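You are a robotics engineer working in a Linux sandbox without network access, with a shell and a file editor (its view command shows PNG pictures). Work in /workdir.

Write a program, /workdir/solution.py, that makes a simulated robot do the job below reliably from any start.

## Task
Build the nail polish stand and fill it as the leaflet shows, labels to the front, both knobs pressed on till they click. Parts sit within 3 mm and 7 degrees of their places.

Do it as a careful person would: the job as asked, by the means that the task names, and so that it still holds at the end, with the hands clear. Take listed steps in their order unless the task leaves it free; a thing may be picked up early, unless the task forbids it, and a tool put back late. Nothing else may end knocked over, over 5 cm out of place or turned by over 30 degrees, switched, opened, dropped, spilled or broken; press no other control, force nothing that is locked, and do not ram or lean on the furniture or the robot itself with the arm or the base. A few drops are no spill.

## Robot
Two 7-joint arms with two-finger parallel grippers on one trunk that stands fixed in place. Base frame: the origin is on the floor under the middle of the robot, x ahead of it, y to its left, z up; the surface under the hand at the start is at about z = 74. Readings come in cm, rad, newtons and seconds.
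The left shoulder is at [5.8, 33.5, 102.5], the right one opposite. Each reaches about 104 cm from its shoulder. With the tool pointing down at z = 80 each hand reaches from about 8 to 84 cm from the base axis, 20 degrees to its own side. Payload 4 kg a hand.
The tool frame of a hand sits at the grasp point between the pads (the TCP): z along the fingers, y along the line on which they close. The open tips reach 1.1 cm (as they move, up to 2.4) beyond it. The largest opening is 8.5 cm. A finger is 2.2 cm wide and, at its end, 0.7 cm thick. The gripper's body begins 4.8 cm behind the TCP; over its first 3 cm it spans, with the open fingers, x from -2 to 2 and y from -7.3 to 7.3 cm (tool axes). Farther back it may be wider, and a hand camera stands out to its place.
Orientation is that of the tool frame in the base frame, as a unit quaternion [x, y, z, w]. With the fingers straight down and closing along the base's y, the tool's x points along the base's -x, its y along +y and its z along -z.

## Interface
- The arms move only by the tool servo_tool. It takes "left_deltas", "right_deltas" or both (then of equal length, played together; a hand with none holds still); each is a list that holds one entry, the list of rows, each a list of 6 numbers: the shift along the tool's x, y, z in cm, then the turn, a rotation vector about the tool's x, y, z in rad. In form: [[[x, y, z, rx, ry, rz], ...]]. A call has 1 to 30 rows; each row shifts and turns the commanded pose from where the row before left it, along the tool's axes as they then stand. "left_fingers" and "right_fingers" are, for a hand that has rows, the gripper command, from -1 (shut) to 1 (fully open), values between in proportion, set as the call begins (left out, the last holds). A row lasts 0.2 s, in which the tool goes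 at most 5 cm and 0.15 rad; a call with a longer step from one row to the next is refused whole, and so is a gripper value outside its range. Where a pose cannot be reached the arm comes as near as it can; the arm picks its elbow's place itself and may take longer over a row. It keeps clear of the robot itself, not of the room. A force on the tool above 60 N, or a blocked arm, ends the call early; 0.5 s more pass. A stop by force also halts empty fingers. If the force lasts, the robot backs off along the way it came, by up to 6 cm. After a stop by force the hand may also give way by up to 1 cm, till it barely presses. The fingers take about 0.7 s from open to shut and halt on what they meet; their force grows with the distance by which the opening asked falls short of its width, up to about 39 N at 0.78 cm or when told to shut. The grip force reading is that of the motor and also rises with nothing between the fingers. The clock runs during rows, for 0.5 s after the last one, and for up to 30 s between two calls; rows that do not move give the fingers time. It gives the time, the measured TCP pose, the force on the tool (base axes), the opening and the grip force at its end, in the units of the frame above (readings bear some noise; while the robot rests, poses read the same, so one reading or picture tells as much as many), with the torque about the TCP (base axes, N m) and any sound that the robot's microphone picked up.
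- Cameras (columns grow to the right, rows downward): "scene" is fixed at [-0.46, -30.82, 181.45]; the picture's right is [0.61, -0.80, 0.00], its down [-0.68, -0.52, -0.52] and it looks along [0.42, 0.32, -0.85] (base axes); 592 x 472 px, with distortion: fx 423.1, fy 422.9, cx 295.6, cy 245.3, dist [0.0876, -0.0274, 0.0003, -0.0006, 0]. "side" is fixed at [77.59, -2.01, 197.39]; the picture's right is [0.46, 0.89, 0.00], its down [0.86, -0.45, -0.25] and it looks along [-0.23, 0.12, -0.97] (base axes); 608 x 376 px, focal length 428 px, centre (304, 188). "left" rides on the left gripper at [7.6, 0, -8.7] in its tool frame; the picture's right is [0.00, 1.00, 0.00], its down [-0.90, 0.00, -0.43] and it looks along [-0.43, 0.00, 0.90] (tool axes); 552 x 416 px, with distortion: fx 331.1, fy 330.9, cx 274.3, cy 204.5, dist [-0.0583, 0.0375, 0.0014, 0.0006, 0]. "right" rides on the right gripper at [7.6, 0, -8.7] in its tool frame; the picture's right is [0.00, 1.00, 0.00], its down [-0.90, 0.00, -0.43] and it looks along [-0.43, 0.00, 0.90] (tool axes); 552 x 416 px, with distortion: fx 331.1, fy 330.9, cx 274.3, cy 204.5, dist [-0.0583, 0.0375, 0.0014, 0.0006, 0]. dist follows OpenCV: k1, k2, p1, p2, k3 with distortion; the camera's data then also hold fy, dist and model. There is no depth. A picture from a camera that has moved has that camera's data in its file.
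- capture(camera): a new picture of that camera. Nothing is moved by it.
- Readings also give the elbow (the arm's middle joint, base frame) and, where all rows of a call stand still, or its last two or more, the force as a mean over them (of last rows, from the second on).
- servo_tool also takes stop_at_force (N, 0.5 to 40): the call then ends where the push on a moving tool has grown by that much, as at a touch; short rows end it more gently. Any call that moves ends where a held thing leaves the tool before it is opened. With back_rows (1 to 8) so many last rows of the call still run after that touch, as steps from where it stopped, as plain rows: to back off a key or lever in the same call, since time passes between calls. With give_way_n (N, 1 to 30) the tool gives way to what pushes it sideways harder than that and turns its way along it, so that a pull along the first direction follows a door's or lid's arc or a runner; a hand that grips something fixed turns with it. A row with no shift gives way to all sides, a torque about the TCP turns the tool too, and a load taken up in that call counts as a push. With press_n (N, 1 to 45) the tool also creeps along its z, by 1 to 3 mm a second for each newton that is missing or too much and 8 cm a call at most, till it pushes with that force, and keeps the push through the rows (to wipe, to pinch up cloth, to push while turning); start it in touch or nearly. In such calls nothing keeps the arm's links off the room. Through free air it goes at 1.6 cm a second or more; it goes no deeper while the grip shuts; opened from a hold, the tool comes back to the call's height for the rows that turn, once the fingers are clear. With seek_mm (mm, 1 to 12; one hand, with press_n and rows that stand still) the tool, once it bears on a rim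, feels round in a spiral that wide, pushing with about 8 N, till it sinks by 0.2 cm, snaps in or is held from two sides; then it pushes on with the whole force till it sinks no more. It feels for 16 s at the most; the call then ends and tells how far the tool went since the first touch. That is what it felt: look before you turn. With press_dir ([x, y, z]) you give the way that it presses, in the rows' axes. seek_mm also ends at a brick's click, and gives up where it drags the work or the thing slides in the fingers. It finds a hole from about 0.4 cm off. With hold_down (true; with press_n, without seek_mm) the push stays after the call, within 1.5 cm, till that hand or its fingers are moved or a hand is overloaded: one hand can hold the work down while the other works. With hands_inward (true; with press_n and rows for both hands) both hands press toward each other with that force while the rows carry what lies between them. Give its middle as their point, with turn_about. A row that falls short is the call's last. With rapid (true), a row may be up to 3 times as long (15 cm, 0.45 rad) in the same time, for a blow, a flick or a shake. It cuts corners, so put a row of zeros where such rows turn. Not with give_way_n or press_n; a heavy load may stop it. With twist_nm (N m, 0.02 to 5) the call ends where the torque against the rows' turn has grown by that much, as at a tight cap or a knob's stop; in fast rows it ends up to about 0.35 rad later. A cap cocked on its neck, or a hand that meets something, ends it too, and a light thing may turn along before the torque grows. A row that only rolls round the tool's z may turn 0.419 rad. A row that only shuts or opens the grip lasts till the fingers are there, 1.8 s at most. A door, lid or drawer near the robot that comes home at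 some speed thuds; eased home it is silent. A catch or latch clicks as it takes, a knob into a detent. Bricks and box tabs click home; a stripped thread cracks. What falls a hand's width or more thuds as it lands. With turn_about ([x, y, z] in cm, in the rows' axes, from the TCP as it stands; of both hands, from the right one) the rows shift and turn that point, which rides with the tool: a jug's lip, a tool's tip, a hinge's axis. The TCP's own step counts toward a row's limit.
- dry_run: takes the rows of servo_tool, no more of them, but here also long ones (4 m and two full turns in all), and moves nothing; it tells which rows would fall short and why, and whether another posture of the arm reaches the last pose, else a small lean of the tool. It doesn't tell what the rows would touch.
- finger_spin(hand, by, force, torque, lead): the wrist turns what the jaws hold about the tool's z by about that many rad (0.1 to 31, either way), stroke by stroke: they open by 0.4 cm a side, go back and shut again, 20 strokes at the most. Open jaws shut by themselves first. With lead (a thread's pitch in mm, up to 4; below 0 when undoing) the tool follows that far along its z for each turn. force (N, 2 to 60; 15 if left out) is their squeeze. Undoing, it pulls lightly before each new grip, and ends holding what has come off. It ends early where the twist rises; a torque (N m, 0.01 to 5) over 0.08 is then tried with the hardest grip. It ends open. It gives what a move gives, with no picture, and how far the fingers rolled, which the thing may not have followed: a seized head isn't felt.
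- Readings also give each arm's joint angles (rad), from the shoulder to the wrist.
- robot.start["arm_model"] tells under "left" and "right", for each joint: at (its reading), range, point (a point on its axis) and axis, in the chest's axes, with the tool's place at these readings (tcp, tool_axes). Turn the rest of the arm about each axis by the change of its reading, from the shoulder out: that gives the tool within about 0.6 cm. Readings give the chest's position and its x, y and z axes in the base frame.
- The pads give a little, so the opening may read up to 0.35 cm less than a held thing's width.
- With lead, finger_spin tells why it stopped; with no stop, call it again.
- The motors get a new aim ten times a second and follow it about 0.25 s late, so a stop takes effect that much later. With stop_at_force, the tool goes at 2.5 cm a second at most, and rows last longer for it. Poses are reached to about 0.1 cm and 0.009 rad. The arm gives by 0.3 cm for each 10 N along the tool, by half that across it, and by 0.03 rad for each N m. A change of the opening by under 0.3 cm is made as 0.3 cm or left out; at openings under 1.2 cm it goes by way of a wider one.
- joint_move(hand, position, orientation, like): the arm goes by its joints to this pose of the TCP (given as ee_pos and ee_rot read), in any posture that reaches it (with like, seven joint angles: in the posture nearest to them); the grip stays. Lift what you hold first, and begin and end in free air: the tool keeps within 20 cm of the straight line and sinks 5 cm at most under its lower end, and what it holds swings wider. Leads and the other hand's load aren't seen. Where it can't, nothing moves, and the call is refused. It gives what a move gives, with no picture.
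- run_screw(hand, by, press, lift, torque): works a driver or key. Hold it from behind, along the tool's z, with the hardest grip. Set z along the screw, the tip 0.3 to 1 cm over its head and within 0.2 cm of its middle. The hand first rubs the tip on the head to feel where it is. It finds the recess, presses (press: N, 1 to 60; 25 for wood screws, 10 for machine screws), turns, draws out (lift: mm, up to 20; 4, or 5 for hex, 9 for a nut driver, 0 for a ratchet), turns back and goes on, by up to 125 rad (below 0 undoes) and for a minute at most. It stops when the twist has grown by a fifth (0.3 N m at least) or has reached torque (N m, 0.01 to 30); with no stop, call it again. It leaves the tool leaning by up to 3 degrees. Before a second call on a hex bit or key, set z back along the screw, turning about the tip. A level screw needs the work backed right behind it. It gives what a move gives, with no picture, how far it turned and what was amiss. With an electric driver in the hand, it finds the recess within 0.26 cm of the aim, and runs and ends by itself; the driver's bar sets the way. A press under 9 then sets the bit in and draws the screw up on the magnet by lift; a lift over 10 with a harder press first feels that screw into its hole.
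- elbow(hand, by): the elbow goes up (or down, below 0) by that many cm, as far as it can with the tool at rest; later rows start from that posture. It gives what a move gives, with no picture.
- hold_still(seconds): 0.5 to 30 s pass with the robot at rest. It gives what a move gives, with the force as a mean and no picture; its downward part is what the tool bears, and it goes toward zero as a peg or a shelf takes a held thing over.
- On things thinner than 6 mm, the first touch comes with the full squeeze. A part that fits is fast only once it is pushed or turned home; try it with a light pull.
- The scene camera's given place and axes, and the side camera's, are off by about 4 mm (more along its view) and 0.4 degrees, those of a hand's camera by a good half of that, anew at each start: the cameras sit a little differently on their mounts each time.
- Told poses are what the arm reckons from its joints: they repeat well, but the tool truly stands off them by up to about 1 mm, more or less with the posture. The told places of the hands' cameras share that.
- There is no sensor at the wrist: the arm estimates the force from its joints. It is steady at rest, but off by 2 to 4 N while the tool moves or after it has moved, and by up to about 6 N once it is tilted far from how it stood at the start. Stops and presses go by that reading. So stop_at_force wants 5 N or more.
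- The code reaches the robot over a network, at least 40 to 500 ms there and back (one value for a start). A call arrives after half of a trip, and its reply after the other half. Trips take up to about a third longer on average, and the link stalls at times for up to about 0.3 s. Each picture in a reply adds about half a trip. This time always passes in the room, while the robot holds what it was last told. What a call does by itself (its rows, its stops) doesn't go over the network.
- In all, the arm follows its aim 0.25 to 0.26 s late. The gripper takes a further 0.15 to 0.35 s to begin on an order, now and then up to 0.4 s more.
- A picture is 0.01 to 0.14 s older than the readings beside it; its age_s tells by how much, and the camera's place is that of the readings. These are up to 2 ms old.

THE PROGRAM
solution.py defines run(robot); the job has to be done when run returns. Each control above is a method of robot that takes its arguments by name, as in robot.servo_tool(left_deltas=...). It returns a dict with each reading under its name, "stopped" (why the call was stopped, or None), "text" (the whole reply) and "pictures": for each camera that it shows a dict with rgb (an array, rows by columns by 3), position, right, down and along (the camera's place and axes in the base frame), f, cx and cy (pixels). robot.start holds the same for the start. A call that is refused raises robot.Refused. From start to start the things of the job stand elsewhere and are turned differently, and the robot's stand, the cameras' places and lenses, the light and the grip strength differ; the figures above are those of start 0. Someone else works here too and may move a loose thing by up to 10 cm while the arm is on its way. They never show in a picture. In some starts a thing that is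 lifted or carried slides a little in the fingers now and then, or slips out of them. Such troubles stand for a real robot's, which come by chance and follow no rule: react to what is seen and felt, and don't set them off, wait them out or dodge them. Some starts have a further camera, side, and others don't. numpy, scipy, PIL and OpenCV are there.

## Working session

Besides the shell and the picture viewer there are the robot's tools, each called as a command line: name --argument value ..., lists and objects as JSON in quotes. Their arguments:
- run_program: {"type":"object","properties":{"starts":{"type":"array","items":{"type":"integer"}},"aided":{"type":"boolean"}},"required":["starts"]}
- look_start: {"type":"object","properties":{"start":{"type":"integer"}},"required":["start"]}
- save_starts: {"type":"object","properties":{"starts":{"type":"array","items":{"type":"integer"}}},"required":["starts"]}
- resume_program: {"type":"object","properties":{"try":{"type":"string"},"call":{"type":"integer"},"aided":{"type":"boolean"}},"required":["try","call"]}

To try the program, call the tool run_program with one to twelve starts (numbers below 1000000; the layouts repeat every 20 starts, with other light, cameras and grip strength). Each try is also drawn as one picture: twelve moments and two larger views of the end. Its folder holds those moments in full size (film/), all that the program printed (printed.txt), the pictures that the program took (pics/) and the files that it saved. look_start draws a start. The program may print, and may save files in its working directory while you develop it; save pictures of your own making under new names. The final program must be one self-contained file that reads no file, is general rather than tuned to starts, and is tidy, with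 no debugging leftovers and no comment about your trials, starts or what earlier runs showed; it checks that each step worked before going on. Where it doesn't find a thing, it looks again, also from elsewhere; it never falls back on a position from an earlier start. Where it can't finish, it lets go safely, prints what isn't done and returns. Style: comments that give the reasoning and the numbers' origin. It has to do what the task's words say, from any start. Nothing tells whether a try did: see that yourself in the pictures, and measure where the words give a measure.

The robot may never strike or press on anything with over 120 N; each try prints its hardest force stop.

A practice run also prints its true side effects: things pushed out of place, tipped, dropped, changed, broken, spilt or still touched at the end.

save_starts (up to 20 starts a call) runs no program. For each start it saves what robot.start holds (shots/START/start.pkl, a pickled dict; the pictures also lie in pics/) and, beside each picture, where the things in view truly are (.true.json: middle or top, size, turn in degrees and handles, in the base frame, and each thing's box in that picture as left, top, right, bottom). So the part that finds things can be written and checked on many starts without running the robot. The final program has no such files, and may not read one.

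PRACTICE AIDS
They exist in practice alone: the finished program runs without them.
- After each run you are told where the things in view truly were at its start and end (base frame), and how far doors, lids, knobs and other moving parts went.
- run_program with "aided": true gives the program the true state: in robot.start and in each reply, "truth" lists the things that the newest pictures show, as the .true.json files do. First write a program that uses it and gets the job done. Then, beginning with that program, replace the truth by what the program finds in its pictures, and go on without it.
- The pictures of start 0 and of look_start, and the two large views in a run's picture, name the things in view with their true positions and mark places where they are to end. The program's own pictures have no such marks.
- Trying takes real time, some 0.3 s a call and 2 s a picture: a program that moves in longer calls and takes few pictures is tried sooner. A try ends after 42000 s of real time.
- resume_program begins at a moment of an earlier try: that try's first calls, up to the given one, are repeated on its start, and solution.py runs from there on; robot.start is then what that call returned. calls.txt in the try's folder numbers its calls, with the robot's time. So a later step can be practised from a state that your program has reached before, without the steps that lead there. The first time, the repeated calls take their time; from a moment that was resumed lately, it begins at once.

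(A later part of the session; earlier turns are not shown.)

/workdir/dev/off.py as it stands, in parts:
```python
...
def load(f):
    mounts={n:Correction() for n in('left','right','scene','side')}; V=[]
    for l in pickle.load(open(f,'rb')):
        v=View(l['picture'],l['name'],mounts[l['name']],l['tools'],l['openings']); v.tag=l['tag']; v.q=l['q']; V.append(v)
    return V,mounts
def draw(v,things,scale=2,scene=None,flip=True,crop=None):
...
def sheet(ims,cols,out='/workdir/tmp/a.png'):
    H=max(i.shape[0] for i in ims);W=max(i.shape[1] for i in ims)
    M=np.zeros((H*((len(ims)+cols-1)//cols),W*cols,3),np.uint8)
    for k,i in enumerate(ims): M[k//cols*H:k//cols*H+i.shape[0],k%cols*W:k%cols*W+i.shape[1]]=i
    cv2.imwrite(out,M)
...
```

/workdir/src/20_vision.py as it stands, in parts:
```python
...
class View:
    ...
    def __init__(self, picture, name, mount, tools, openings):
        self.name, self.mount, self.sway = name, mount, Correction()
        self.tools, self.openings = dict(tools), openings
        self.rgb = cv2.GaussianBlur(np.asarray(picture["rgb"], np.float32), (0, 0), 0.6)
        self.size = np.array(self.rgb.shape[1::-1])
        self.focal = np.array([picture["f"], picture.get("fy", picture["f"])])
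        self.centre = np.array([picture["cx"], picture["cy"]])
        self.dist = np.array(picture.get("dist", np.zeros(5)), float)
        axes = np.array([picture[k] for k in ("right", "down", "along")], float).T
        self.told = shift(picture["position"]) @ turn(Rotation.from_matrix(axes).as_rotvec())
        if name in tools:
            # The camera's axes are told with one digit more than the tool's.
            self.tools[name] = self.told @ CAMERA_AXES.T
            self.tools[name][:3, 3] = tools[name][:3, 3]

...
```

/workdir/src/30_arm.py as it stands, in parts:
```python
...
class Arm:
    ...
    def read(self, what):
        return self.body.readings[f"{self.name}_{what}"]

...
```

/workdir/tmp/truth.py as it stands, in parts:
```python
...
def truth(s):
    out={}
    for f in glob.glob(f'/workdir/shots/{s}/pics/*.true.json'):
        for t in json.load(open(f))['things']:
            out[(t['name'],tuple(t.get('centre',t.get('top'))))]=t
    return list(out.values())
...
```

```bash
cd /workdir && cat tmp/truth.py dev/mont.py tmp/c1.py; python3 -c "
import sys; sys.path.insert(0,'tmp')
from truth import truth
for t in truth(3): print(t)
"; ls runs runs/007_start4 runs/007_start4/pics
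```

```text
import json,glob
def truth(s):
    out={}
    for f in glob.glob(f'/workdir/shots/{s}/pics/*.true.json'):
        for t in json.load(open(f))['things']:
            out[(t['name'],tuple(t.get('centre',t.get('top'))))]=t
    return list(out.values())
if __name__=='__main__':
    for s in range(20):
        T=truth(s)
        print('==',s)
        for t in sorted(T,key=lambda t:t['name']):
            if t['name']!='sealed polish': print('  ',t['name'],t['centre'],t['size'],t['yaw'],t['tilt'] or '',end=';')
        P=[t for t in T if t['name']=='sealed polish']
        print('\n   polish',len(P),set(tuple(p['size']) for p in P),[(p['centre'][0],p['centre'][1],int(p['yaw'])) for p in P])
import sys,pickle,cv2,numpy as np
# mont.py out cols scale rot files...
out,cols,sc,rot=sys.argv[1],int(sys.argv[2]),float(sys.argv[3]),int(sys.argv[4])
ims=[]
for f in sys.argv[5:]:
    crop=None
    if '@' in f: f,c=f.split('@'); crop=list(map(int,c.split(',')))
    if f.endswith('.pkl'): im=pickle.load(open(f,'rb'))['pic']['rgb'][:,:,::-1]
    else: im=cv2.imread(f)
    if rot: im=im[::-1,::-1]
    if crop: im=im[crop[1]:crop[3],crop[0]:crop[2]]
    im=cv2.resize(np.ascontiguousarray(im),None,fx=sc,fy=sc,interpolation=cv2.INTER_CUBIC if sc>1 else cv2.INTER_AREA)
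    cv2.putText(im,f.split('/')[-1][:-4],(4,14),0,.5,(0,255,255),1); ims.append(im)
H=max(i.shape[0] for i in ims);W=max(i.shape[1] for i in ims)
M=np.zeros((H*((len(ims)+cols-1)//cols),W*cols,3),np.uint8)
for k,i in enumerate(ims): M[k//cols*H:k//cols*H+i.shape[0],k%cols*W:k%cols*W+i.shape[1]]=i
cv2.imwrite(out,M)
exec(open('/workdir/dev/off.py').read())
for s in(4,7):
  for dc,df in((0,1),(-.5,1),(-1,1),(-.5,1.003),(-.5,.997)):
    V,M=load(f'runs/007_start{s}/log.pkl'); T=true_things(s); base=[t for t in T if t.shape is BASE][0]; b0=base.pose
    for v in V: v.centre=v.centre+dc; v.focal=v.focal*df
    for h in('left','right'):
        W=[v for v in V if v.name==h][1:]; t0=time.time()
        fr={base:[1,1,.001,0,0,.05],M[h]:[.3]*3+[.006]*3}
        fr.update({v.sway:[.03]*3+[.0005]*3 for v in W})
        fit(W,[base],fr,T,(8,4,2,2))
        a=b=0;S=[]
        for v in W:
            m=Match(v,base,T,2); miss,tr=m.misses(1.); w=tr*m.weight; a+=(miss**2*w).sum(); b+=w.sum()
            E=v.told@v.sway.pose@inv(v.told); S.append(apply(E,base.middle())-base.middle())
        print(s,dc,df,h,sv(M[h].pose),sv(b0,base.pose)[[0,1,5]],np.sqrt(a/b).round(4),np.std(S,0))
sheet([draw(v,[],1) for v in V if v.tag=='survey'],3)
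{'name': 'stand base', 'centre': [38.4, -8.0, 74.6], 'size': [23.6, 19.0, 1.2], 'yaw': 180.0, 'tilt': 0, 'foot_top_z': [74.0, 75.2], 'box': [152, 19, 323, 209]}
{'name': 'stepped side', 'centre': [49.6, 11.1, 85.4], 'size': [0.9, 17.4, 21.4], 'yaw': -95.0, 'tilt': 0, 'foot_top_z': [74.7, 96.1], 'box': [364, 146, 408, 343]}
{'name': 'stepped side', 'centre': [50.0, 15.1, 85.4], 'size': [0.9, 17.4, 21.4], 'yaw': -95.0, 'tilt': 0, 'foot_top_z': [74.7, 96.1], 'box': [398, 149, 439, 274]}
{'name': 'back rail', 'centre': [50.2, 19.6, 77.0], 'size': [22.6, 0.9, 5.0], 'yaw': -5.0, 'tilt': 0, 'foot_top_z': [74.5, 79.5], 'box': [428, 129, 486, 276]}
{'name': 'header sign', 'centre': [43.9, 29.7, 75.7], 'size': [22.6, 1.6, 3.4], 'yaw': -6.0, 'tilt': 0, 'foot_top_z': [74.0, 77.4], 'box': [479, 78, 556, 247]}
{'name': 'three-well tier', 'centre': [42.9, -38.0, 74.7], 'size': [22.6, 4.4, 1.4], 'yaw': -86.0, 'tilt': 0, 'foot_top_z': [74.0, 75.4], 'box': [-6, 135, 111, 176]}
{'name': 'sealed polish', 'centre': [33.3, -52.1, 77.8], 'size': [2.6, 2.6, 7.6], 'yaw': -108.0, 'tilt': 0, 'foot_top_z': [74.0, 81.6]}
{'name': 'sealed polish', 'centre': [35.7, -39.0, 77.8], 'size': [2.6, 2.6, 7.6], 'yaw': -85.0, 'tilt': 0, 'foot_top_z': [74.0, 81.6], 'box': [-6, 91, 13, 116]}
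{'name': 'sealed polish', 'centre': [27.8, -26.6, 77.8], 'size': [2.6, 2.6, 7.6], 'yaw': -103.0, 'tilt': 0, 'foot_top_z': [74.0, 81.6], 'box': [35, 16, 93, 48]}
{'name': 'four-well tier', 'centre': [58.5, -33.3, 74.7], 'size': [22.6, 4.4, 1.4], 'yaw': -95.0, 'tilt': 0, 'foot_top_z': [74.0, 75.4], 'box': [6, 234, 158, 272]}
{'name': 'sealed polish', 'centre': [36.3, -28.1, 77.8], 'size': [2.6, 2.6, 7.6], 'yaw': -89.0, 'tilt': 0, 'foot_top_z': [74.0, 81.6], 'box': [44, 97, 97, 124]}
{'name': 'sealed polish', 'centre': [29.2, -21.8, 77.8], 'size': [2.6, 2.6, 7.6], 'yaw': -86.0, 'tilt': 0, 'foot_top_z': [74.0, 81.6], 'box': [87, 31, 137, 59]}
{'name': 'sealed polish', 'centre': [33.1, -46.8, 77.8], 'size': [2.6, 2.6, 7.6], 'yaw': -96.0, 'tilt': 0, 'foot_top_z': [74.0, 81.6]}
{'name': 'sealed polish', 'centre': [27.4, -43.2, 77.8], 'size': [2.6, 2.6, 7.6], 'yaw': -64.0, 'tilt': 0, 'foot_top_z': [74.0, 81.6]}
{'name': 'three-well tier', 'centre': [50.4, -36.7, 74.7], 'size': [22.6, 4.4, 1.4], 'yaw': -86.0, 'tilt': 0, 'foot_top_z': [74.0, 75.4], 'box': [-6, 186, 129, 225]}
{'name': 'sealed polish', 'centre': [35.1, -20.9, 77.8], 'size': [2.6, 2.6, 7.6], 'yaw': -105.0, 'tilt': 0, 'foot_top_z': [74.0, 81.6], 'box': [108, 84, 150, 113]}
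runs:
002_start4
003_start4
004_start4
005_start5
006_start5
007_start4
007_start7
008_start3

runs/007_start4:
calls.txt
film
film.png
log.pkl
pics
printed.txt
solution.py

runs/007_start4/pics:
000_left.json
000_left.png
000_right.json
000_right.png
000_scene.json
000_scene.png
000_side.json
000_side.png
004_scene.json
004_scene.png
006_left.json
006_left.png
008_left.json
008_left.png
011_left.json
011_left.png
013_left.json
013_left.png
016_left.json
016_left.png
018_left.json
018_left.png
021_left.json
021_left.png
024_left.json
024_left.png
026_left.json
026_left.png
030_right.json
030_right.png
032_right.json
032_right.png
035_right.json
035_right.png
037_right.json
037_right.png
040_right.json
040_right.png
042_right.json
042_right.png
045_right.json
045_right.png
048_right.json
048_right.png
050_right.json
050_right.png
```

```bash
cd /workdir && python3 dev/mont.py tmp/a.png 2 1.3 0 runs/008_start3/pics/000_scene.png runs/008_start3/pics/000_side.png; python3 tmp/truth.py | grep -v polish | cut -c1-900 | head -60
```

```text
== 0
   back rail [55.0, 31.5, 77.0] [22.6, 0.9, 5.0] 4.0 ;   four-well tier [64.8, -31.1, 74.7] [22.6, 4.4, 1.4] 93.0 ;   header sign [51.6, 46.1, 75.7] [22.6, 1.6, 3.4] -170.0 ;   stand base [53.7, 6.0, 74.6] [23.6, 19.0, 1.2] -87.0 ;   stepped side [55.8, 23.0, 85.4] [0.9, 17.4, 21.4] -86.0 ;   stepped side [55.5, 27.0, 85.4] [0.9, 17.4, 21.4] -86.0 ;   three-well tier [45.1, -23.8, 74.7] [22.6, 4.4, 1.4] -95.0 ;   three-well tier [56.4, -22.5, 74.7] [22.6, 4.4, 1.4] 86.0 ;
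== 1
   back rail [41.5, 21.1, 77.0] [22.6, 0.9, 5.0] 4.0 ;   four-well tier [60.4, -37.2, 74.7] [22.6, 4.4, 1.4] -91.0 ;   header sign [42.0, 42.3, 75.7] [22.6, 1.6, 3.4] 79.0 ;   stand base [51.1, -6.2, 74.6] [23.6, 19.0, 1.2] -99.0 ;   stepped side [42.3, 12.7, 85.4] [0.9, 17.4, 21.4] -86.0 ;   stepped side [42.0, 16.6, 85.4] [0.9, 17.4, 21.4] -86.0 ;   three-well tier [40.5, -35.7, 74.7] [22.6, 4.4, 1.4] -87.0 ;   three-well tier [50.4, -37.8, 74.7] [22.6, 4.4, 1.4] -92.0 ;
== 2
   back rail [54.8, 32.6, 77.0] [22.6, 0.9, 5.0] 9.0 ;   four-well tier [65.1, -25.9, 74.7] [22.6, 4.4, 1.4] -84.0 ;   header sign [43.8, 48.6, 75.7] [22.6, 1.6, 3.4] 160.0 ;   stand base [54.2, 5.1, 74.6] [23.6, 19.0, 1.2] -102.0 ;   stepped side [56.3, 24.3, 85.4] [0.9, 17.4, 21.4] -81.0 ;   stepped side [55.7, 28.2, 85.4] [0.9, 17.4, 21.4] -81.0 ;   three-well tier [45.5, -27.5, 74.7] [22.6, 4.4, 1.4] -82.0 ;   three-well tier [55.0, -27.9, 74.7] [22.6, 4.4, 1.4] -89.0 ;
== 3
   back rail [50.2, 19.6, 77.0] [22.6, 0.9, 5.0] -5.0 ;   four-well tier [58.5, -33.3, 74.7] [22.6, 4.4, 1.4] -95.0 ;   header sign [43.9, 29.7, 75.7] [22.6, 1.6, 3.4] -6.0 ;   stand base [38.4, -8.0, 74.6] [23.6, 19.0, 1.2] 180.0 ;   stepped side [49.6, 11.1, 85.4] [0.9, 17.4, 21.4] -95.0 ;   stepped side [50.0, 15.1, 85.4] [0.9, 17.4, 21.4] -95.0 ;   three-well tier [42.9, -38.0, 74.7] [22.6, 4.4, 1.4] -86.0 ;   three-well tier [50.4, -36.7, 74.7] [22.6, 4.4, 1.4] -86.0 ;
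== 4
   back rail [53.6, 26.0, 77.0] [22.6, 0.9, 5.0] 10.0 ;   four-well tier [59.0, -28.6, 74.7] [22.6, 4.4, 1.4] -89.0 ;   header sign [46.0, 46.9, 75.7] [22.6, 1.6, 3.4] -58.0 ;   stand base [47.9, -1.9, 74.6] [23.6, 19.0, 1.2] -93.0 ;   stepped side [55.2, 17.6, 85.4] [0.9, 17.4, 21.4] -80.0 ;   stepped side [54.5, 21.6, 85.4] [0.9, 17.4, 21.4] -80.0 ;   three-well tier [40.9, -32.6, 74.7] [22.6, 4.4, 1.4] -90.0 ;   three-well tier [48.3, -30.2, 74.7] [22.6, 4.4, 1.4] -89.0 ;
== 5
   back rail [55.1, 36.9, 77.0] [22.6, 0.9, 5.0] 9.0 ;   four-well tier [60.0, -15.6, 74.7] [22.6, 4.4, 1.4] -104.0 ;   header sign [54.1, 52.7, 75.7] [22.6, 1.6, 3.4] -165.0 ;   stand base [51.3, 10.9, 74.6] [23.6, 19.0, 1.2] -95.0 ;   stepped side [56.6, 28.5, 85.4] [0.9, 17.4, 21.4] -81.0 ;   stepped side [56.0, 32.5, 85.4] [0.9, 17.4, 21.4] -81.0 ;   three-well tier [41.8, -15.2, 74.7] [22.6, 4.4, 1.4] -91.0 ;   three-well tier [50.0, -15.1, 74.7] [22.6, 4.4, 1.4] -94.0 ;
== 6
   back rail [51.9, 20.5, 77.0] [22.6, 0.9, 5.0] 8.0 ;   four-well tier [60.6, -34.1, 74.7] [22.6, 4.4, 1.4] -93.0 ;   header sign [55.4, 31.8, 75.7] [22.6, 1.6, 3.4] -155.0 ;   stand base [52.9, -7.7, 74.6] [23.6, 19.0, 1.2] -96.0 ;   stepped side [53.3, 12.1, 85.4] [0.9, 17.4, 21.4] -82.0 ;   stepped side [52.7, 16.1, 85.4] [0.9, 17.4, 21.4] -82.0 ;   three-well tier [46.5, -36.3, 74.7] [22.6, 4.4, 1.4] -87.0 ;   three-well tier [53.6, -34.2, 74.7] [22.6, 4.4, 1.4] -87.0 ;
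== 7
   back rail [46.5, 35.0, 77.0] [22.6, 0.9, 5.0] -1.0 ;   four-well tier [59.1, -30.7, 74.7] [22.6, 4.4, 1.4] 92.0 ;   header sign [41.2, 48.7, 75.7] [22.6, 1.6, 3.4] -151.0 ;   stand base [51.6, 8.7, 74.6] [23.6, 19.0, 1.2] -92.0 ;   stepped side [46.6, 26.5, 85.4] [0.9, 17.4, 21.4] -91.0 ;   stepped side [46.6, 30.5, 85.4] [0.9, 17.4, 21.4] -91.0 ;   three-well tier [37.2, 8.4, 74.7] [22.6, 4.4, 1.4] -88.0 ;   three-well tier [47.2, -28.9, 74.7] [22.6, 4.4, 1.4] -75.0 ;
== 8
   back rail [53.0, 31.9, 77.0] [22.6, 0.9, 5.0] 13.0 ;   four-well tier [63.3, -24.4, 74.7] [22.6, 4.4, 1.4] -86.0 ;   header sign [43.3, 46.5, 75.7] [22.6, 1.6, 3.4] -8.0 ;   stand base [54.1, 5.9, 74.6] [23.6, 19.0, 1.2] -91.0 ;   stepped side [55.1, 23.7, 85.4] [0.9, 17.4, 21.4] -77.0 ;   stepped side [54.2, 27.6, 85.4] [0.9, 17.4, 21.4] -77.0 ;   three-well tier [47.1, -24.1, 74.7] [22.6, 4.4, 1.4] -97.0 ;   three-well tier [55.9, -21.6, 74.7] [22.6, 4.4, 1.4] -91.0 ;
== 9
   back rail [58.8, 35.8, 77.0] [22.6, 0.9, 5.0] 2.0 ;   four-well tier [62.8, -18.8, 74.7] [22.6, 4.4, 1.4] -98.0 ;   header sign [57.0, 45.8, 75.7] [22.6, 1.6, 3.4] -164.0 ;   stand base [56.1, 10.0, 74.6] [23.6, 19.0, 1.2] -96.0 ;   stepped side [59.3, 27.4, 85.4] [0.9, 17.4, 21.4] -88.0 ;   stepped side [59.2, 31.4, 85.4] [0.9, 17.4, 21.4] -88.0 ;   three-well tier [45.7, -21.2, 74.7] [22.6, 4.4, 1.4] -92.0 ;   three-well tier [53.7, -19.0, 74.7] [22.6, 4.4, 1.4] -84.0 ;
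== 10
   back rail [49.0, 35.0, 77.0] [22.6, 0.9, 5.0] -2.0 ;   four-well tier [57.2, -29.5, 74.7] [22.6, 4.4, 1.4] -92.0 ;   header sign [36.3, 41.5, 75.7] [22.6, 1.6, 3.4] 178.0 ;   stand base [46.8, 7.2, 74.6] [23.6, 19.0, 1.2] -179.0 ;   stepped side [48.9, 26.5, 85.4] [0.9, 17.4, 21.4] -92.0 ;   stepped side [49.0, 30.5, 85.4] [0.9, 17.4, 21.4] -92.0 ;   three-well tier [40.8, -27.4, 74.7] [22.6, 4.4, 1.4] -93.0 ;   three-well tier [49.6, -21.7, 74.7] [22.6, 4.4, 1.4] -94.0 ;
== 11
   back rail [61.6, 29.7, 77.0] [22.6, 0.9, 5.0] 1.0 ;   four-well tier [64.1, -30.9, 74.7] [22.6, 4.4, 1.4] 94.0 ;   header sign [56.3, 48.5, 75.7] [22.6, 1.6, 3.4] -52.0 ;   stand base [57.8, 4.8, 74.6] [23.6, 19.0, 1.2] -92.0 ;   stepped side [61.9, 21.2, 85.4] [0.9, 17.4, 21.4] -89.0 ;   stepped side [61.8, 25.2, 85.4] [0.9, 17.4, 21.4] -89.0 ;   three-well tier [48.1, -27.1, 74.7] [22.6, 4.4, 1.4] 93.0 ;   three-well tier [55.6, -28.3, 74.7] [22.6, 4.4, 1.4] -93.0 ;
== 12
   back rail [46.3, 16.3, 77.0] [22.6, 0.9, 5.0] 2.0 ;   four-well tier [65.7, -6.6, 74.7] [22.6, 4.4, 1.4] 153.0 ;   header sign [43.3, 27.0, 75.7] [22.6, 1.6, 3.4] -6.0 ;   stand base [38.0, -6.5, 74.6] [23.6, 19.0, 1.2] 178.0 ;   stepped side [46.8, 7.8, 85.4] [0.9, 17.4, 21.4] -88.0 ;   stepped side [46.7, 11.8, 85.4] [0.9, 17.4, 21.4] -88.0 ;   three-well tier [43.5, -33.4, 74.7] [22.6, 4.4, 1.4] -89.0 ;   three-well tier [49.9, -42.2, 74.7] [22.6, 4.4, 1.4] -89.0 ;
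== 13
   back rail [48.4, 22.8, 77.0] [22.6, 0.9, 5.0] 2.0 ;   four-well tier [58.8, -33.0, 74.7] [22.6, 4.4, 1.4] -97.0 ;   header sign [45.8, 38.0, 75.7] [22.6, 1.6, 3.4] 167.0 ;   stand base [52.1, -4.8, 74.6] [23.6, 19.0, 1.2] -102.0 ;   stepped side [49.0, 14.3, 85.4] [0.9, 17.4, 21.4] -88.0 ;   stepped side [48.8, 18.3, 85.4] [0.9, 17.4, 21.4] -88.0 ;   three-well tier [41.4, -34.3, 74.7] [22.6, 4.4, 1.4] -90.0 ;   three-well tier [49.7, -46.2, 74.7] [22.6, 4.4, 1.4] 92.0 ;
== 14
   back rail [55.8, 34.0, 77.0] [22.6, 0.9, 5.0] 1.0 ;   four-well tier [74.8, -17.3, 74.7] [22.6, 4.4, 1.4] -88.0 ;   header sign [52.7, 43.3, 75.7] [22.6, 1.6, 3.4] 176.0 ;   stand base [60.1, 6.8, 74.6] [23.6, 19.0, 1.2] -92.0 ;   stepped side [56.1, 25.5, 85.4] [0.9, 17.4, 21.4] -89.0 ;   stepped side [56.0, 29.5, 85.4] [0.9, 17.4, 21.4] -89.0 ;   three-well tier [50.6, -24.8, 74.7] [22.6, 4.4, 1.4] -88.0 ;   three-well tier [58.0, -24.9, 74.7] [22.6, 4.4, 1.4] -94.0 ;
== 15
   back rail [50.4, 30.3, 77.0] [22.6, 0.9, 5.0] 4.0 ;   four-well tier [58.7, -23.8, 74.7] [22.6, 4.4, 1.4] -83.0 ;   header sign [51.6, 41.6, 75.7] [22.6, 1.6, 3.4] 15.0 ;   stand base [48.9, 2.4, 74.6] [23.6, 19.0, 1.2] -97.0 ;   stepped side [51.2, 21.9, 85.4] [0.9, 17.4, 21.4] -86.0 ;   stepped side [50.9, 25.9, 85.4] [0.9, 17.4, 21.4] -86.0 ;   three-well tier [40.5, -23.8, 74.7] [22.6, 4.4, 1.4] -98.0 ;   three-well tier [49.6, -23.8, 74.7] [22.6, 4.4, 1.4] -86.0 ;
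== 16
   back rail [51.3, 36.3, 77.0] [22.6, 0.9, 5.0] 1.0 ;   four-well tier [62.2, -18.5, 74.7] [22.6, 4.4, 1.4] -90.0 ;   header sign [47.6, 52.9, 75.7] [22.6, 1.6, 3.4] 10.0 ;   stand base [56.3, 5.8, 74.6] [23.6, 19.0, 1.2] 174.0 ;   stepped side [51.6, 27.8, 85.4] [0.9, 17.4, 21.4] -89.0 ;   stepped side [51.5, 31.8, 85.4] [0.9, 17.4, 21.4] -89.0 ;   three-well tier [46.5, -18.0, 74.7] [22.6, 4.4, 1.4] -93.0 ;   three-well tier [55.3, -19.0, 74.7] [22.6, 4.4, 1.4] -93.0 ;
== 17
   back rail [52.2, 34.4, 77.0] [22.6, 0.9, 5.0] -6.0 ;   four-well tier [58.1, -21.8, 74.7] [22.6, 4.4, 1.4] -81.0 ;   header sign [48.3, 40.4, 75.7] [22.6, 1.6, 3.4] -2.0 ;   stand base [52.0, 5.7, 74.6] [23.6, 19.0, 1.2] -4.0 ;   stepped side [51.5, 25.9, 85.4] [0.9, 17.4, 21.4] -96.0 ;   stepped side [51.9, 29.9, 85.4] [0.9, 17.4, 21.4] -96.0 ;   three-well tier [42.3, -28.0, 74.7] [22.6, 4.4, 1.4] -84.0 ;   three-well tier [49.6, -23.5, 74.7] [22.6, 4.4, 1.4] -90.0 ;
== 18
   back rail [52.7, 31.7, 77.0] [22.6, 0.9, 5.0] 17.0 ;   four-well tier [61.2, -24.3, 74.7] [22.6, 4.4, 1.4] -89.0 ;   header sign [47.3, 45.7, 75.7] [22.6, 1.6, 3.4] 162.0 ;   stand base [47.9, 5.7, 74.6] [23.6, 19.0, 1.2] -90.0 ;   stepped side [55.4, 23.6, 85.4] [0.9, 17.4, 21.4] -73.0 ;   stepped side [54.2, 27.4, 85.4] [0.9, 17.4, 21.4] -73.0 ;   three-well tier [41.1, -26.7, 74.7] [22.6, 4.4, 1.4] -98.0 ;   three-well tier [50.4, -33.1, 74.7] [22.6, 4.4, 1.4] 84.0 ;
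== 19
   back rail [65.0, 27.0, 77.0] [22.6, 0.9, 5.0] 33.0 ;   four-well tier [67.8, -26.1, 74.7] [22.6, 4.4, 1.4] 88.0 ;   header sign [52.1, 52.0, 75.7] [22.6, 1.6, 3.4] 150.0 ;   stand base [60.0, 2.5, 74.6] [23.6, 19.0, 1.2] -178.0 ;   stepped side [69.7, 20.0, 85.4] [0.9, 17.4, 21.4] -57.0 ;   stepped side [67.6, 23.3, 85.4] [0.9, 17.4, 21.4] -57.0 ;   three-well tier [52.6, -26.3, 74.7] [22.6, 4.4, 1.4] -95.0 ;   three-well tier [59.6, -23.5, 74.7] [22.6, 4.4, 1.4] -90.0 ;
```

View /workdir/tmp/a.png

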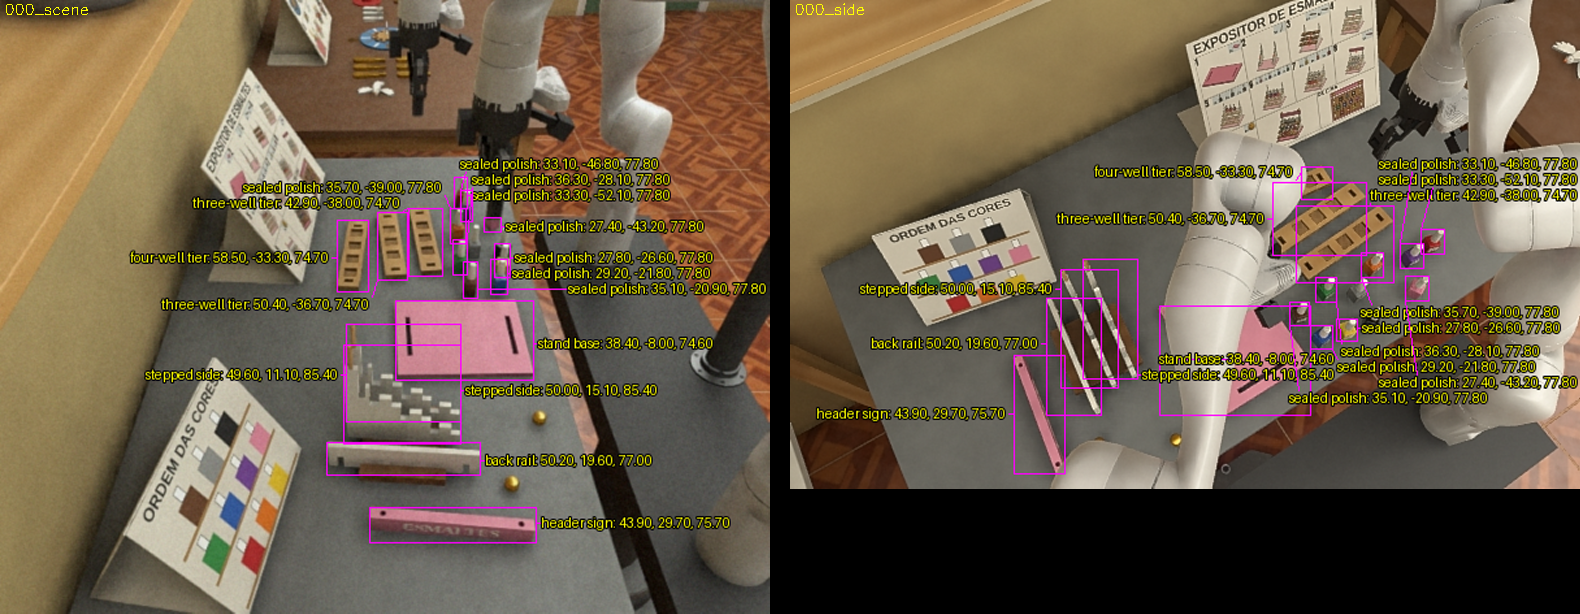

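```bash
cd /workdir && sed -i 's|self.centre = np.array(\[picture\["cx"\], picture\["cy"\]\])|# The told centre counts from the picture'"'"'s corner, not from the first pixel'"'"'s middle.\n        self.centre = np.array([picture["cx"], picture["cy"]]) - 0.5|' src/20_vision.py
python3 - <<'E'
exec(open('/workdir/dev/off.py').read())
V,M=load('runs/007_start7/log.pkl')
sheet([draw(v,[],1) for v in V if v.tag=='survey'],3)
E
```

```text
(no output)
```

View /workdir/tmp/a.png

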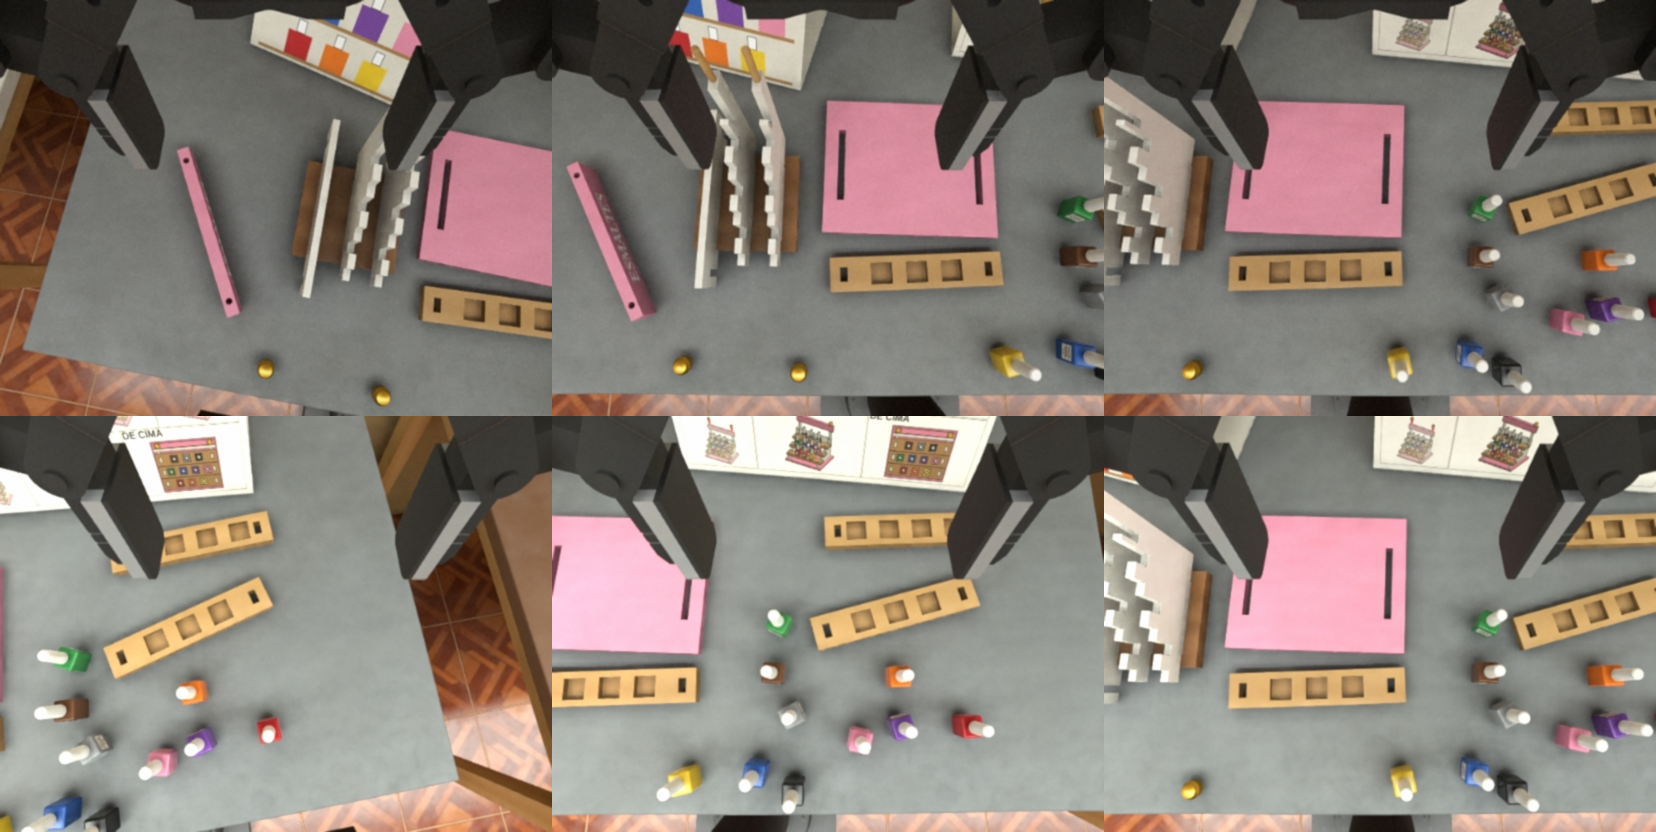

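```bash
cd /workdir && python3 - <<'E'
import pickle
for s in range(20):
    d=pickle.load(open(f'shots/{s}/start.pkl','rb'))
    print(s,d['left_ee_pos'],d['left_joint angles'][6],d['left_elbow'][1],d['right_ee_pos'],d['right_joint angles'][6],d['right_elbow'][1],d['chest position'], d['arm_model']['left'].keys() if s==0 else '')
E
cat runs/007_start7/printed.txt | cut -c1-170; grep -h -i "stop\|sound\|click" runs/00[456]*/printed.txt | cut -c1-400 | head
```

```text
0 [48.52, 24.56, 104.87] 2.674 39.08 [55.8, -28.61, 98.37] 2.55 -46.39 [0.0, 0.01, 102.49] dict_keys(['at', 'range', 'point', 'axis', 'slides', 'tcp', 'tool_axes'])
1 [44.8, 10.24, 106.47] 2.494 29.5 [45.1, -30.42, 102.79] 2.351 -53.08 [-0.01, -0.03, 102.48] 
2 [49.54, 22.31, 98.9] 2.641 37.09 [43.53, -14.76, 106.8] 2.492 -34.1 [-0.0, 0.0, 102.48] 
3 [37.46, -3.69, 108.32] 2.278 20.6 [45.51, -43.17, 104.15] -2.463 -24.2 [-0.0, -0.0, 102.49] 
4 [52.68, 13.19, 98.96] 2.512 31.59 [42.33, -17.94, 107.98] 2.543 -35.98 [0.01, -0.0, 102.48] 
5 [47.68, 26.1, 107.21] 2.229 50.93 [53.47, -9.78, 99.85] 2.459 -29.79 [0.02, -0.01, 102.49] 
6 [53.77, 7.86, 101.65] 2.475 27.61 [49.72, -38.23, 104.94] -2.559 -21.5 [-0.01, 0.01, 102.49] 
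7 [42.37, 17.95, 106.17] 2.635 33.41 [51.9, -15.91, 99.58] 2.48 -35.3 [-0.0, -0.01, 102.48] 
8 [50.77, 19.25, 100.01] 2.536 37.0 [50.36, -20.38, 99.64] 2.492 -39.3 [-0.0, 0.02, 102.48] 
9 [48.83, 23.85, 106.52] 2.677 38.4 [52.96, -12.52, 98.02] 2.463 -32.0 [0.0, 0.0, 102.48] 
10 [49.25, 23.02, 106.03] 2.8 34.1 [48.76, -23.99, 103.22] 2.494 -43.19 [0.0, 0.01, 102.49] 
11 [50.03, 21.2, 98.59] 2.567 37.9 [49.69, -22.08, 101.05] 2.442 -42.4 [0.0, -0.01, 102.49] 
12 [37.67, 1.1, 105.18] 2.339 23.7 [41.7, -45.39, 107.58] -2.587 -29.61 [-0.01, 0.01, 102.48] 
13 [45.45, 7.01, 102.2] 2.433 27.49 [41.18, -35.52, 108.25] 2.559 -53.21 [0.0, -0.0, 102.47] 
14 [51.08, 18.54, 99.64] 2.611 34.31 [50.82, -19.29, 102.83] 2.52 -37.8 [-0.01, 0.01, 102.48] 
15 [50.54, 19.85, 99.66] 2.546 37.22 [49.88, -21.67, 99.5] 2.494 -40.49 [0.0, -0.01, 102.49] 
16 [49.03, 23.39, 102.22] 2.744 35.71 [50.25, -20.78, 104.35] 2.524 -39.4 [0.01, -0.01, 102.47] 
17 [49.0, 23.41, 107.07] 2.812 34.1 [49.86, -21.5, 105.31] 2.555 -39.39 [0.01, -0.01, 102.47] 
18 [43.96, 13.46, 105.09] 2.475 33.1 [48.8, -23.97, 106.61] 2.496 -43.31 [-0.01, -0.01, 102.46] 
19 [47.88, 25.71, 102.13] 2.513 44.29 [51.86, -16.09, 100.3] 2.491 -35.4 [-0.02, 0.02, 102.48] 
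left [ 42.  40. 108.] [-0.023 -0.005 -0.027  0.004 -0.004 -0.001] [-0.393, 0.344, -0.291, 1.377, 0.077, 1.691, 3.07] [18.69, 38.9, 142.12]
right [ 42. -40. 108.] [ 0.048 -0.007 -0.028 -0.002  0.002  0.005] [-0.637, 0.408, -0.688, 1.365, 0.199, 1.716, 2.923] [18.71, -43.3, 141.28]
left [ 42.  40. 108.] [-0.012 -0.054 -0.034  0.004 -0.004 -0.001] [-0.393, 0.344, -0.291, 1.377, 0.077, 1.691, 3.07] [18.71, 38.9, 142.19]
left [ 42.  20. 108.] [-0.014 -0.11  -0.024  0.002  0.001  0.   ] [-0.005, 0.396, -0.45, 1.328, 0.059, 1.693, 2.707] [22.0, 33.69, 141.4]
left [ 42.   0. 108.] [-0.003 -0.12   0.051  0.002  0.001  0.   ] [0.426, 0.642, -0.487, 0.944, 0.089, 1.789, 2.3] [29.0, 23.19, 136.4]
left [51.2  8.7 97.9] [-0.003 -0.07  -0.01   0.     0.     0.004] [0.237, 0.579, -0.443, 1.34, 0.248, 1.276, 2.457] [28.3, 28.2, 137.92]
left [51.6  8.  98.9] [ 0.025 -0.01   0.     0.001 -0.001 -0.   ] [0.464, 0.546, -0.061, 1.304, 0.035, 1.292, 1.044] [25.68, 23.7, 138.49]
left [52.   8.7 97.9] [-0.003  0.06   0.02  -0.002  0.    -0.002] [0.668, 0.559, 0.318, 1.335, -0.176, 1.274, -0.349] [23.98, 19.51, 138.11]
left [47.6 12.7 99.2] [ 0.045 -0.    -0.022  0.002  0.002  0.004] [0.473, 0.253, 0.11, 1.782, -0.171, 0.871, 0.513] [15.72, 28.59, 143.22]
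left [56.1  8.7 84.7] [-0.035 -0.03  -0.034 -0.003 -0.004  0.006] [0.271, 0.908, -0.307, 1.145, 0.171, 1.272, 2.602] [38.0, 24.7, 128.59]
left [49.   8.7 90. ] [ 0.002 -0.03  -0.087  0.     0.001  0.002] [0.459, 0.469, -0.202, 1.806, 0.384, 0.696, 2.238] [23.2, 25.09, 140.11]
left [ 42.  40. 108.] [-0.049 -0.024 -0.117 -0.001 -0.002  0.003] [-0.407, 0.349, -0.319, 1.37, 0.089, 1.698, 3.063] [18.9, 39.1, 142.1]
right [ 42. -40. 108.] [ 0.05   0.003 -0.028 -0.001  0.002  0.003] [-0.637, 0.408, -0.688, 1.365, 0.199, 1.716, 2.923] [18.71, -43.3, 141.28]
right [ 42. -20. 108.] [-0.024  0.07   0.014  0.003  0.001  0.004] [-0.187, 0.464, -0.78, 1.318, 0.183, 1.712, 2.567] [24.01, -37.09, 140.29]
right [ 42.   0. 108.] [-0.014  0.02   0.09  -0.     0.001  0.002] [0.328, 0.691, -0.745, 0.941, 0.236, 1.805, 2.196] [31.29, -25.1, 135.19]
right [51.2  8.7 97.9] [-0.073 -0.01   0.04   0.002 -0.002  0.002] [0.52, 0.873, -0.628, 0.848, 0.469, 1.531, 2.162] [34.09, -17.6, 129.8]
right [51.6  9.4 98.9] [-0.015  0.03   0.06   0.001 -0.004  0.003] [0.639, 0.85, -0.314, 0.77, 0.236, 1.552, 0.712] [31.59, -14.71, 130.42]
right [52.   8.7 97.9] [ 0.097  0.05  -0.04  -0.    -0.002  0.   ] [0.73, 0.824, -0.005, 0.819, 0.003, 1.501, -0.735] [29.29, -12.79, 131.1]
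right [47.6  4.7 99.2] [-0.052  0.042  0.066 -0.004 -0.001  0.   ] [0.593, 0.473, -0.208, 1.466, 0.115, 0.951, -0.037] [22.09, -22.79, 140.02]
right [56.1  8.7 84.7] [-0.041 -0.1    0.056  0.008 -0.002 -0.001] [0.503, 1.213, -0.651, 0.552, 0.483, 1.602, 2.32] [40.69, -14.59, 117.61]
right [49.   8.7 90. ] [ 0.023 -0.08   0.031  0.     0.001  0.   ] [0.562, 0.77, -0.571, 1.361, 0.705, 1.052, 1.827] [30.9, -18.1, 133.01]
right [ 42. -40. 108.] [-0.061 -0.059 -0.047  0.001 -0.002 -0.003] [-0.658, 0.415, -0.724, 1.363, 0.215, 1.717, 2.915] [18.7, -43.71, 141.19]
{'stopped': None, 'text': 'left hand would fall short: row 2 (row 2: joint 7 at its end (1 is at the shoulder); short by 0.1 cm and 0.524 rad; another posture of the arm reaches the last pose)', 'left hand would fall short': 'row 2 (row 2: joint 7 at its end (1 is at the shoulder); short by 0.1 cm and 0.524 rad; another posture of the arm reaches the last pose)', 'pictures': {}}
{'stopped': None, 'text': 'every row is in reach', 'every row is in reach': '', 'pictures': {}}
touch [48.05, 0.0, 77.57] [0.0, 1.0, -0.002, -0.002] [-0.2, -1.4, 2.6] None [0.24, -0.01, -0.08] 0.0 25.7 84.7 stopped in row 9 (left hand): the force on the tool changed by as much as was asked; the commanded pose now lies on the row's line, as far along as the tool got
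stopped in row 9 (left hand): the force on the tool changed by as much as was asked; the commanded pose now lies on the row's line, as far along as the tool got
```

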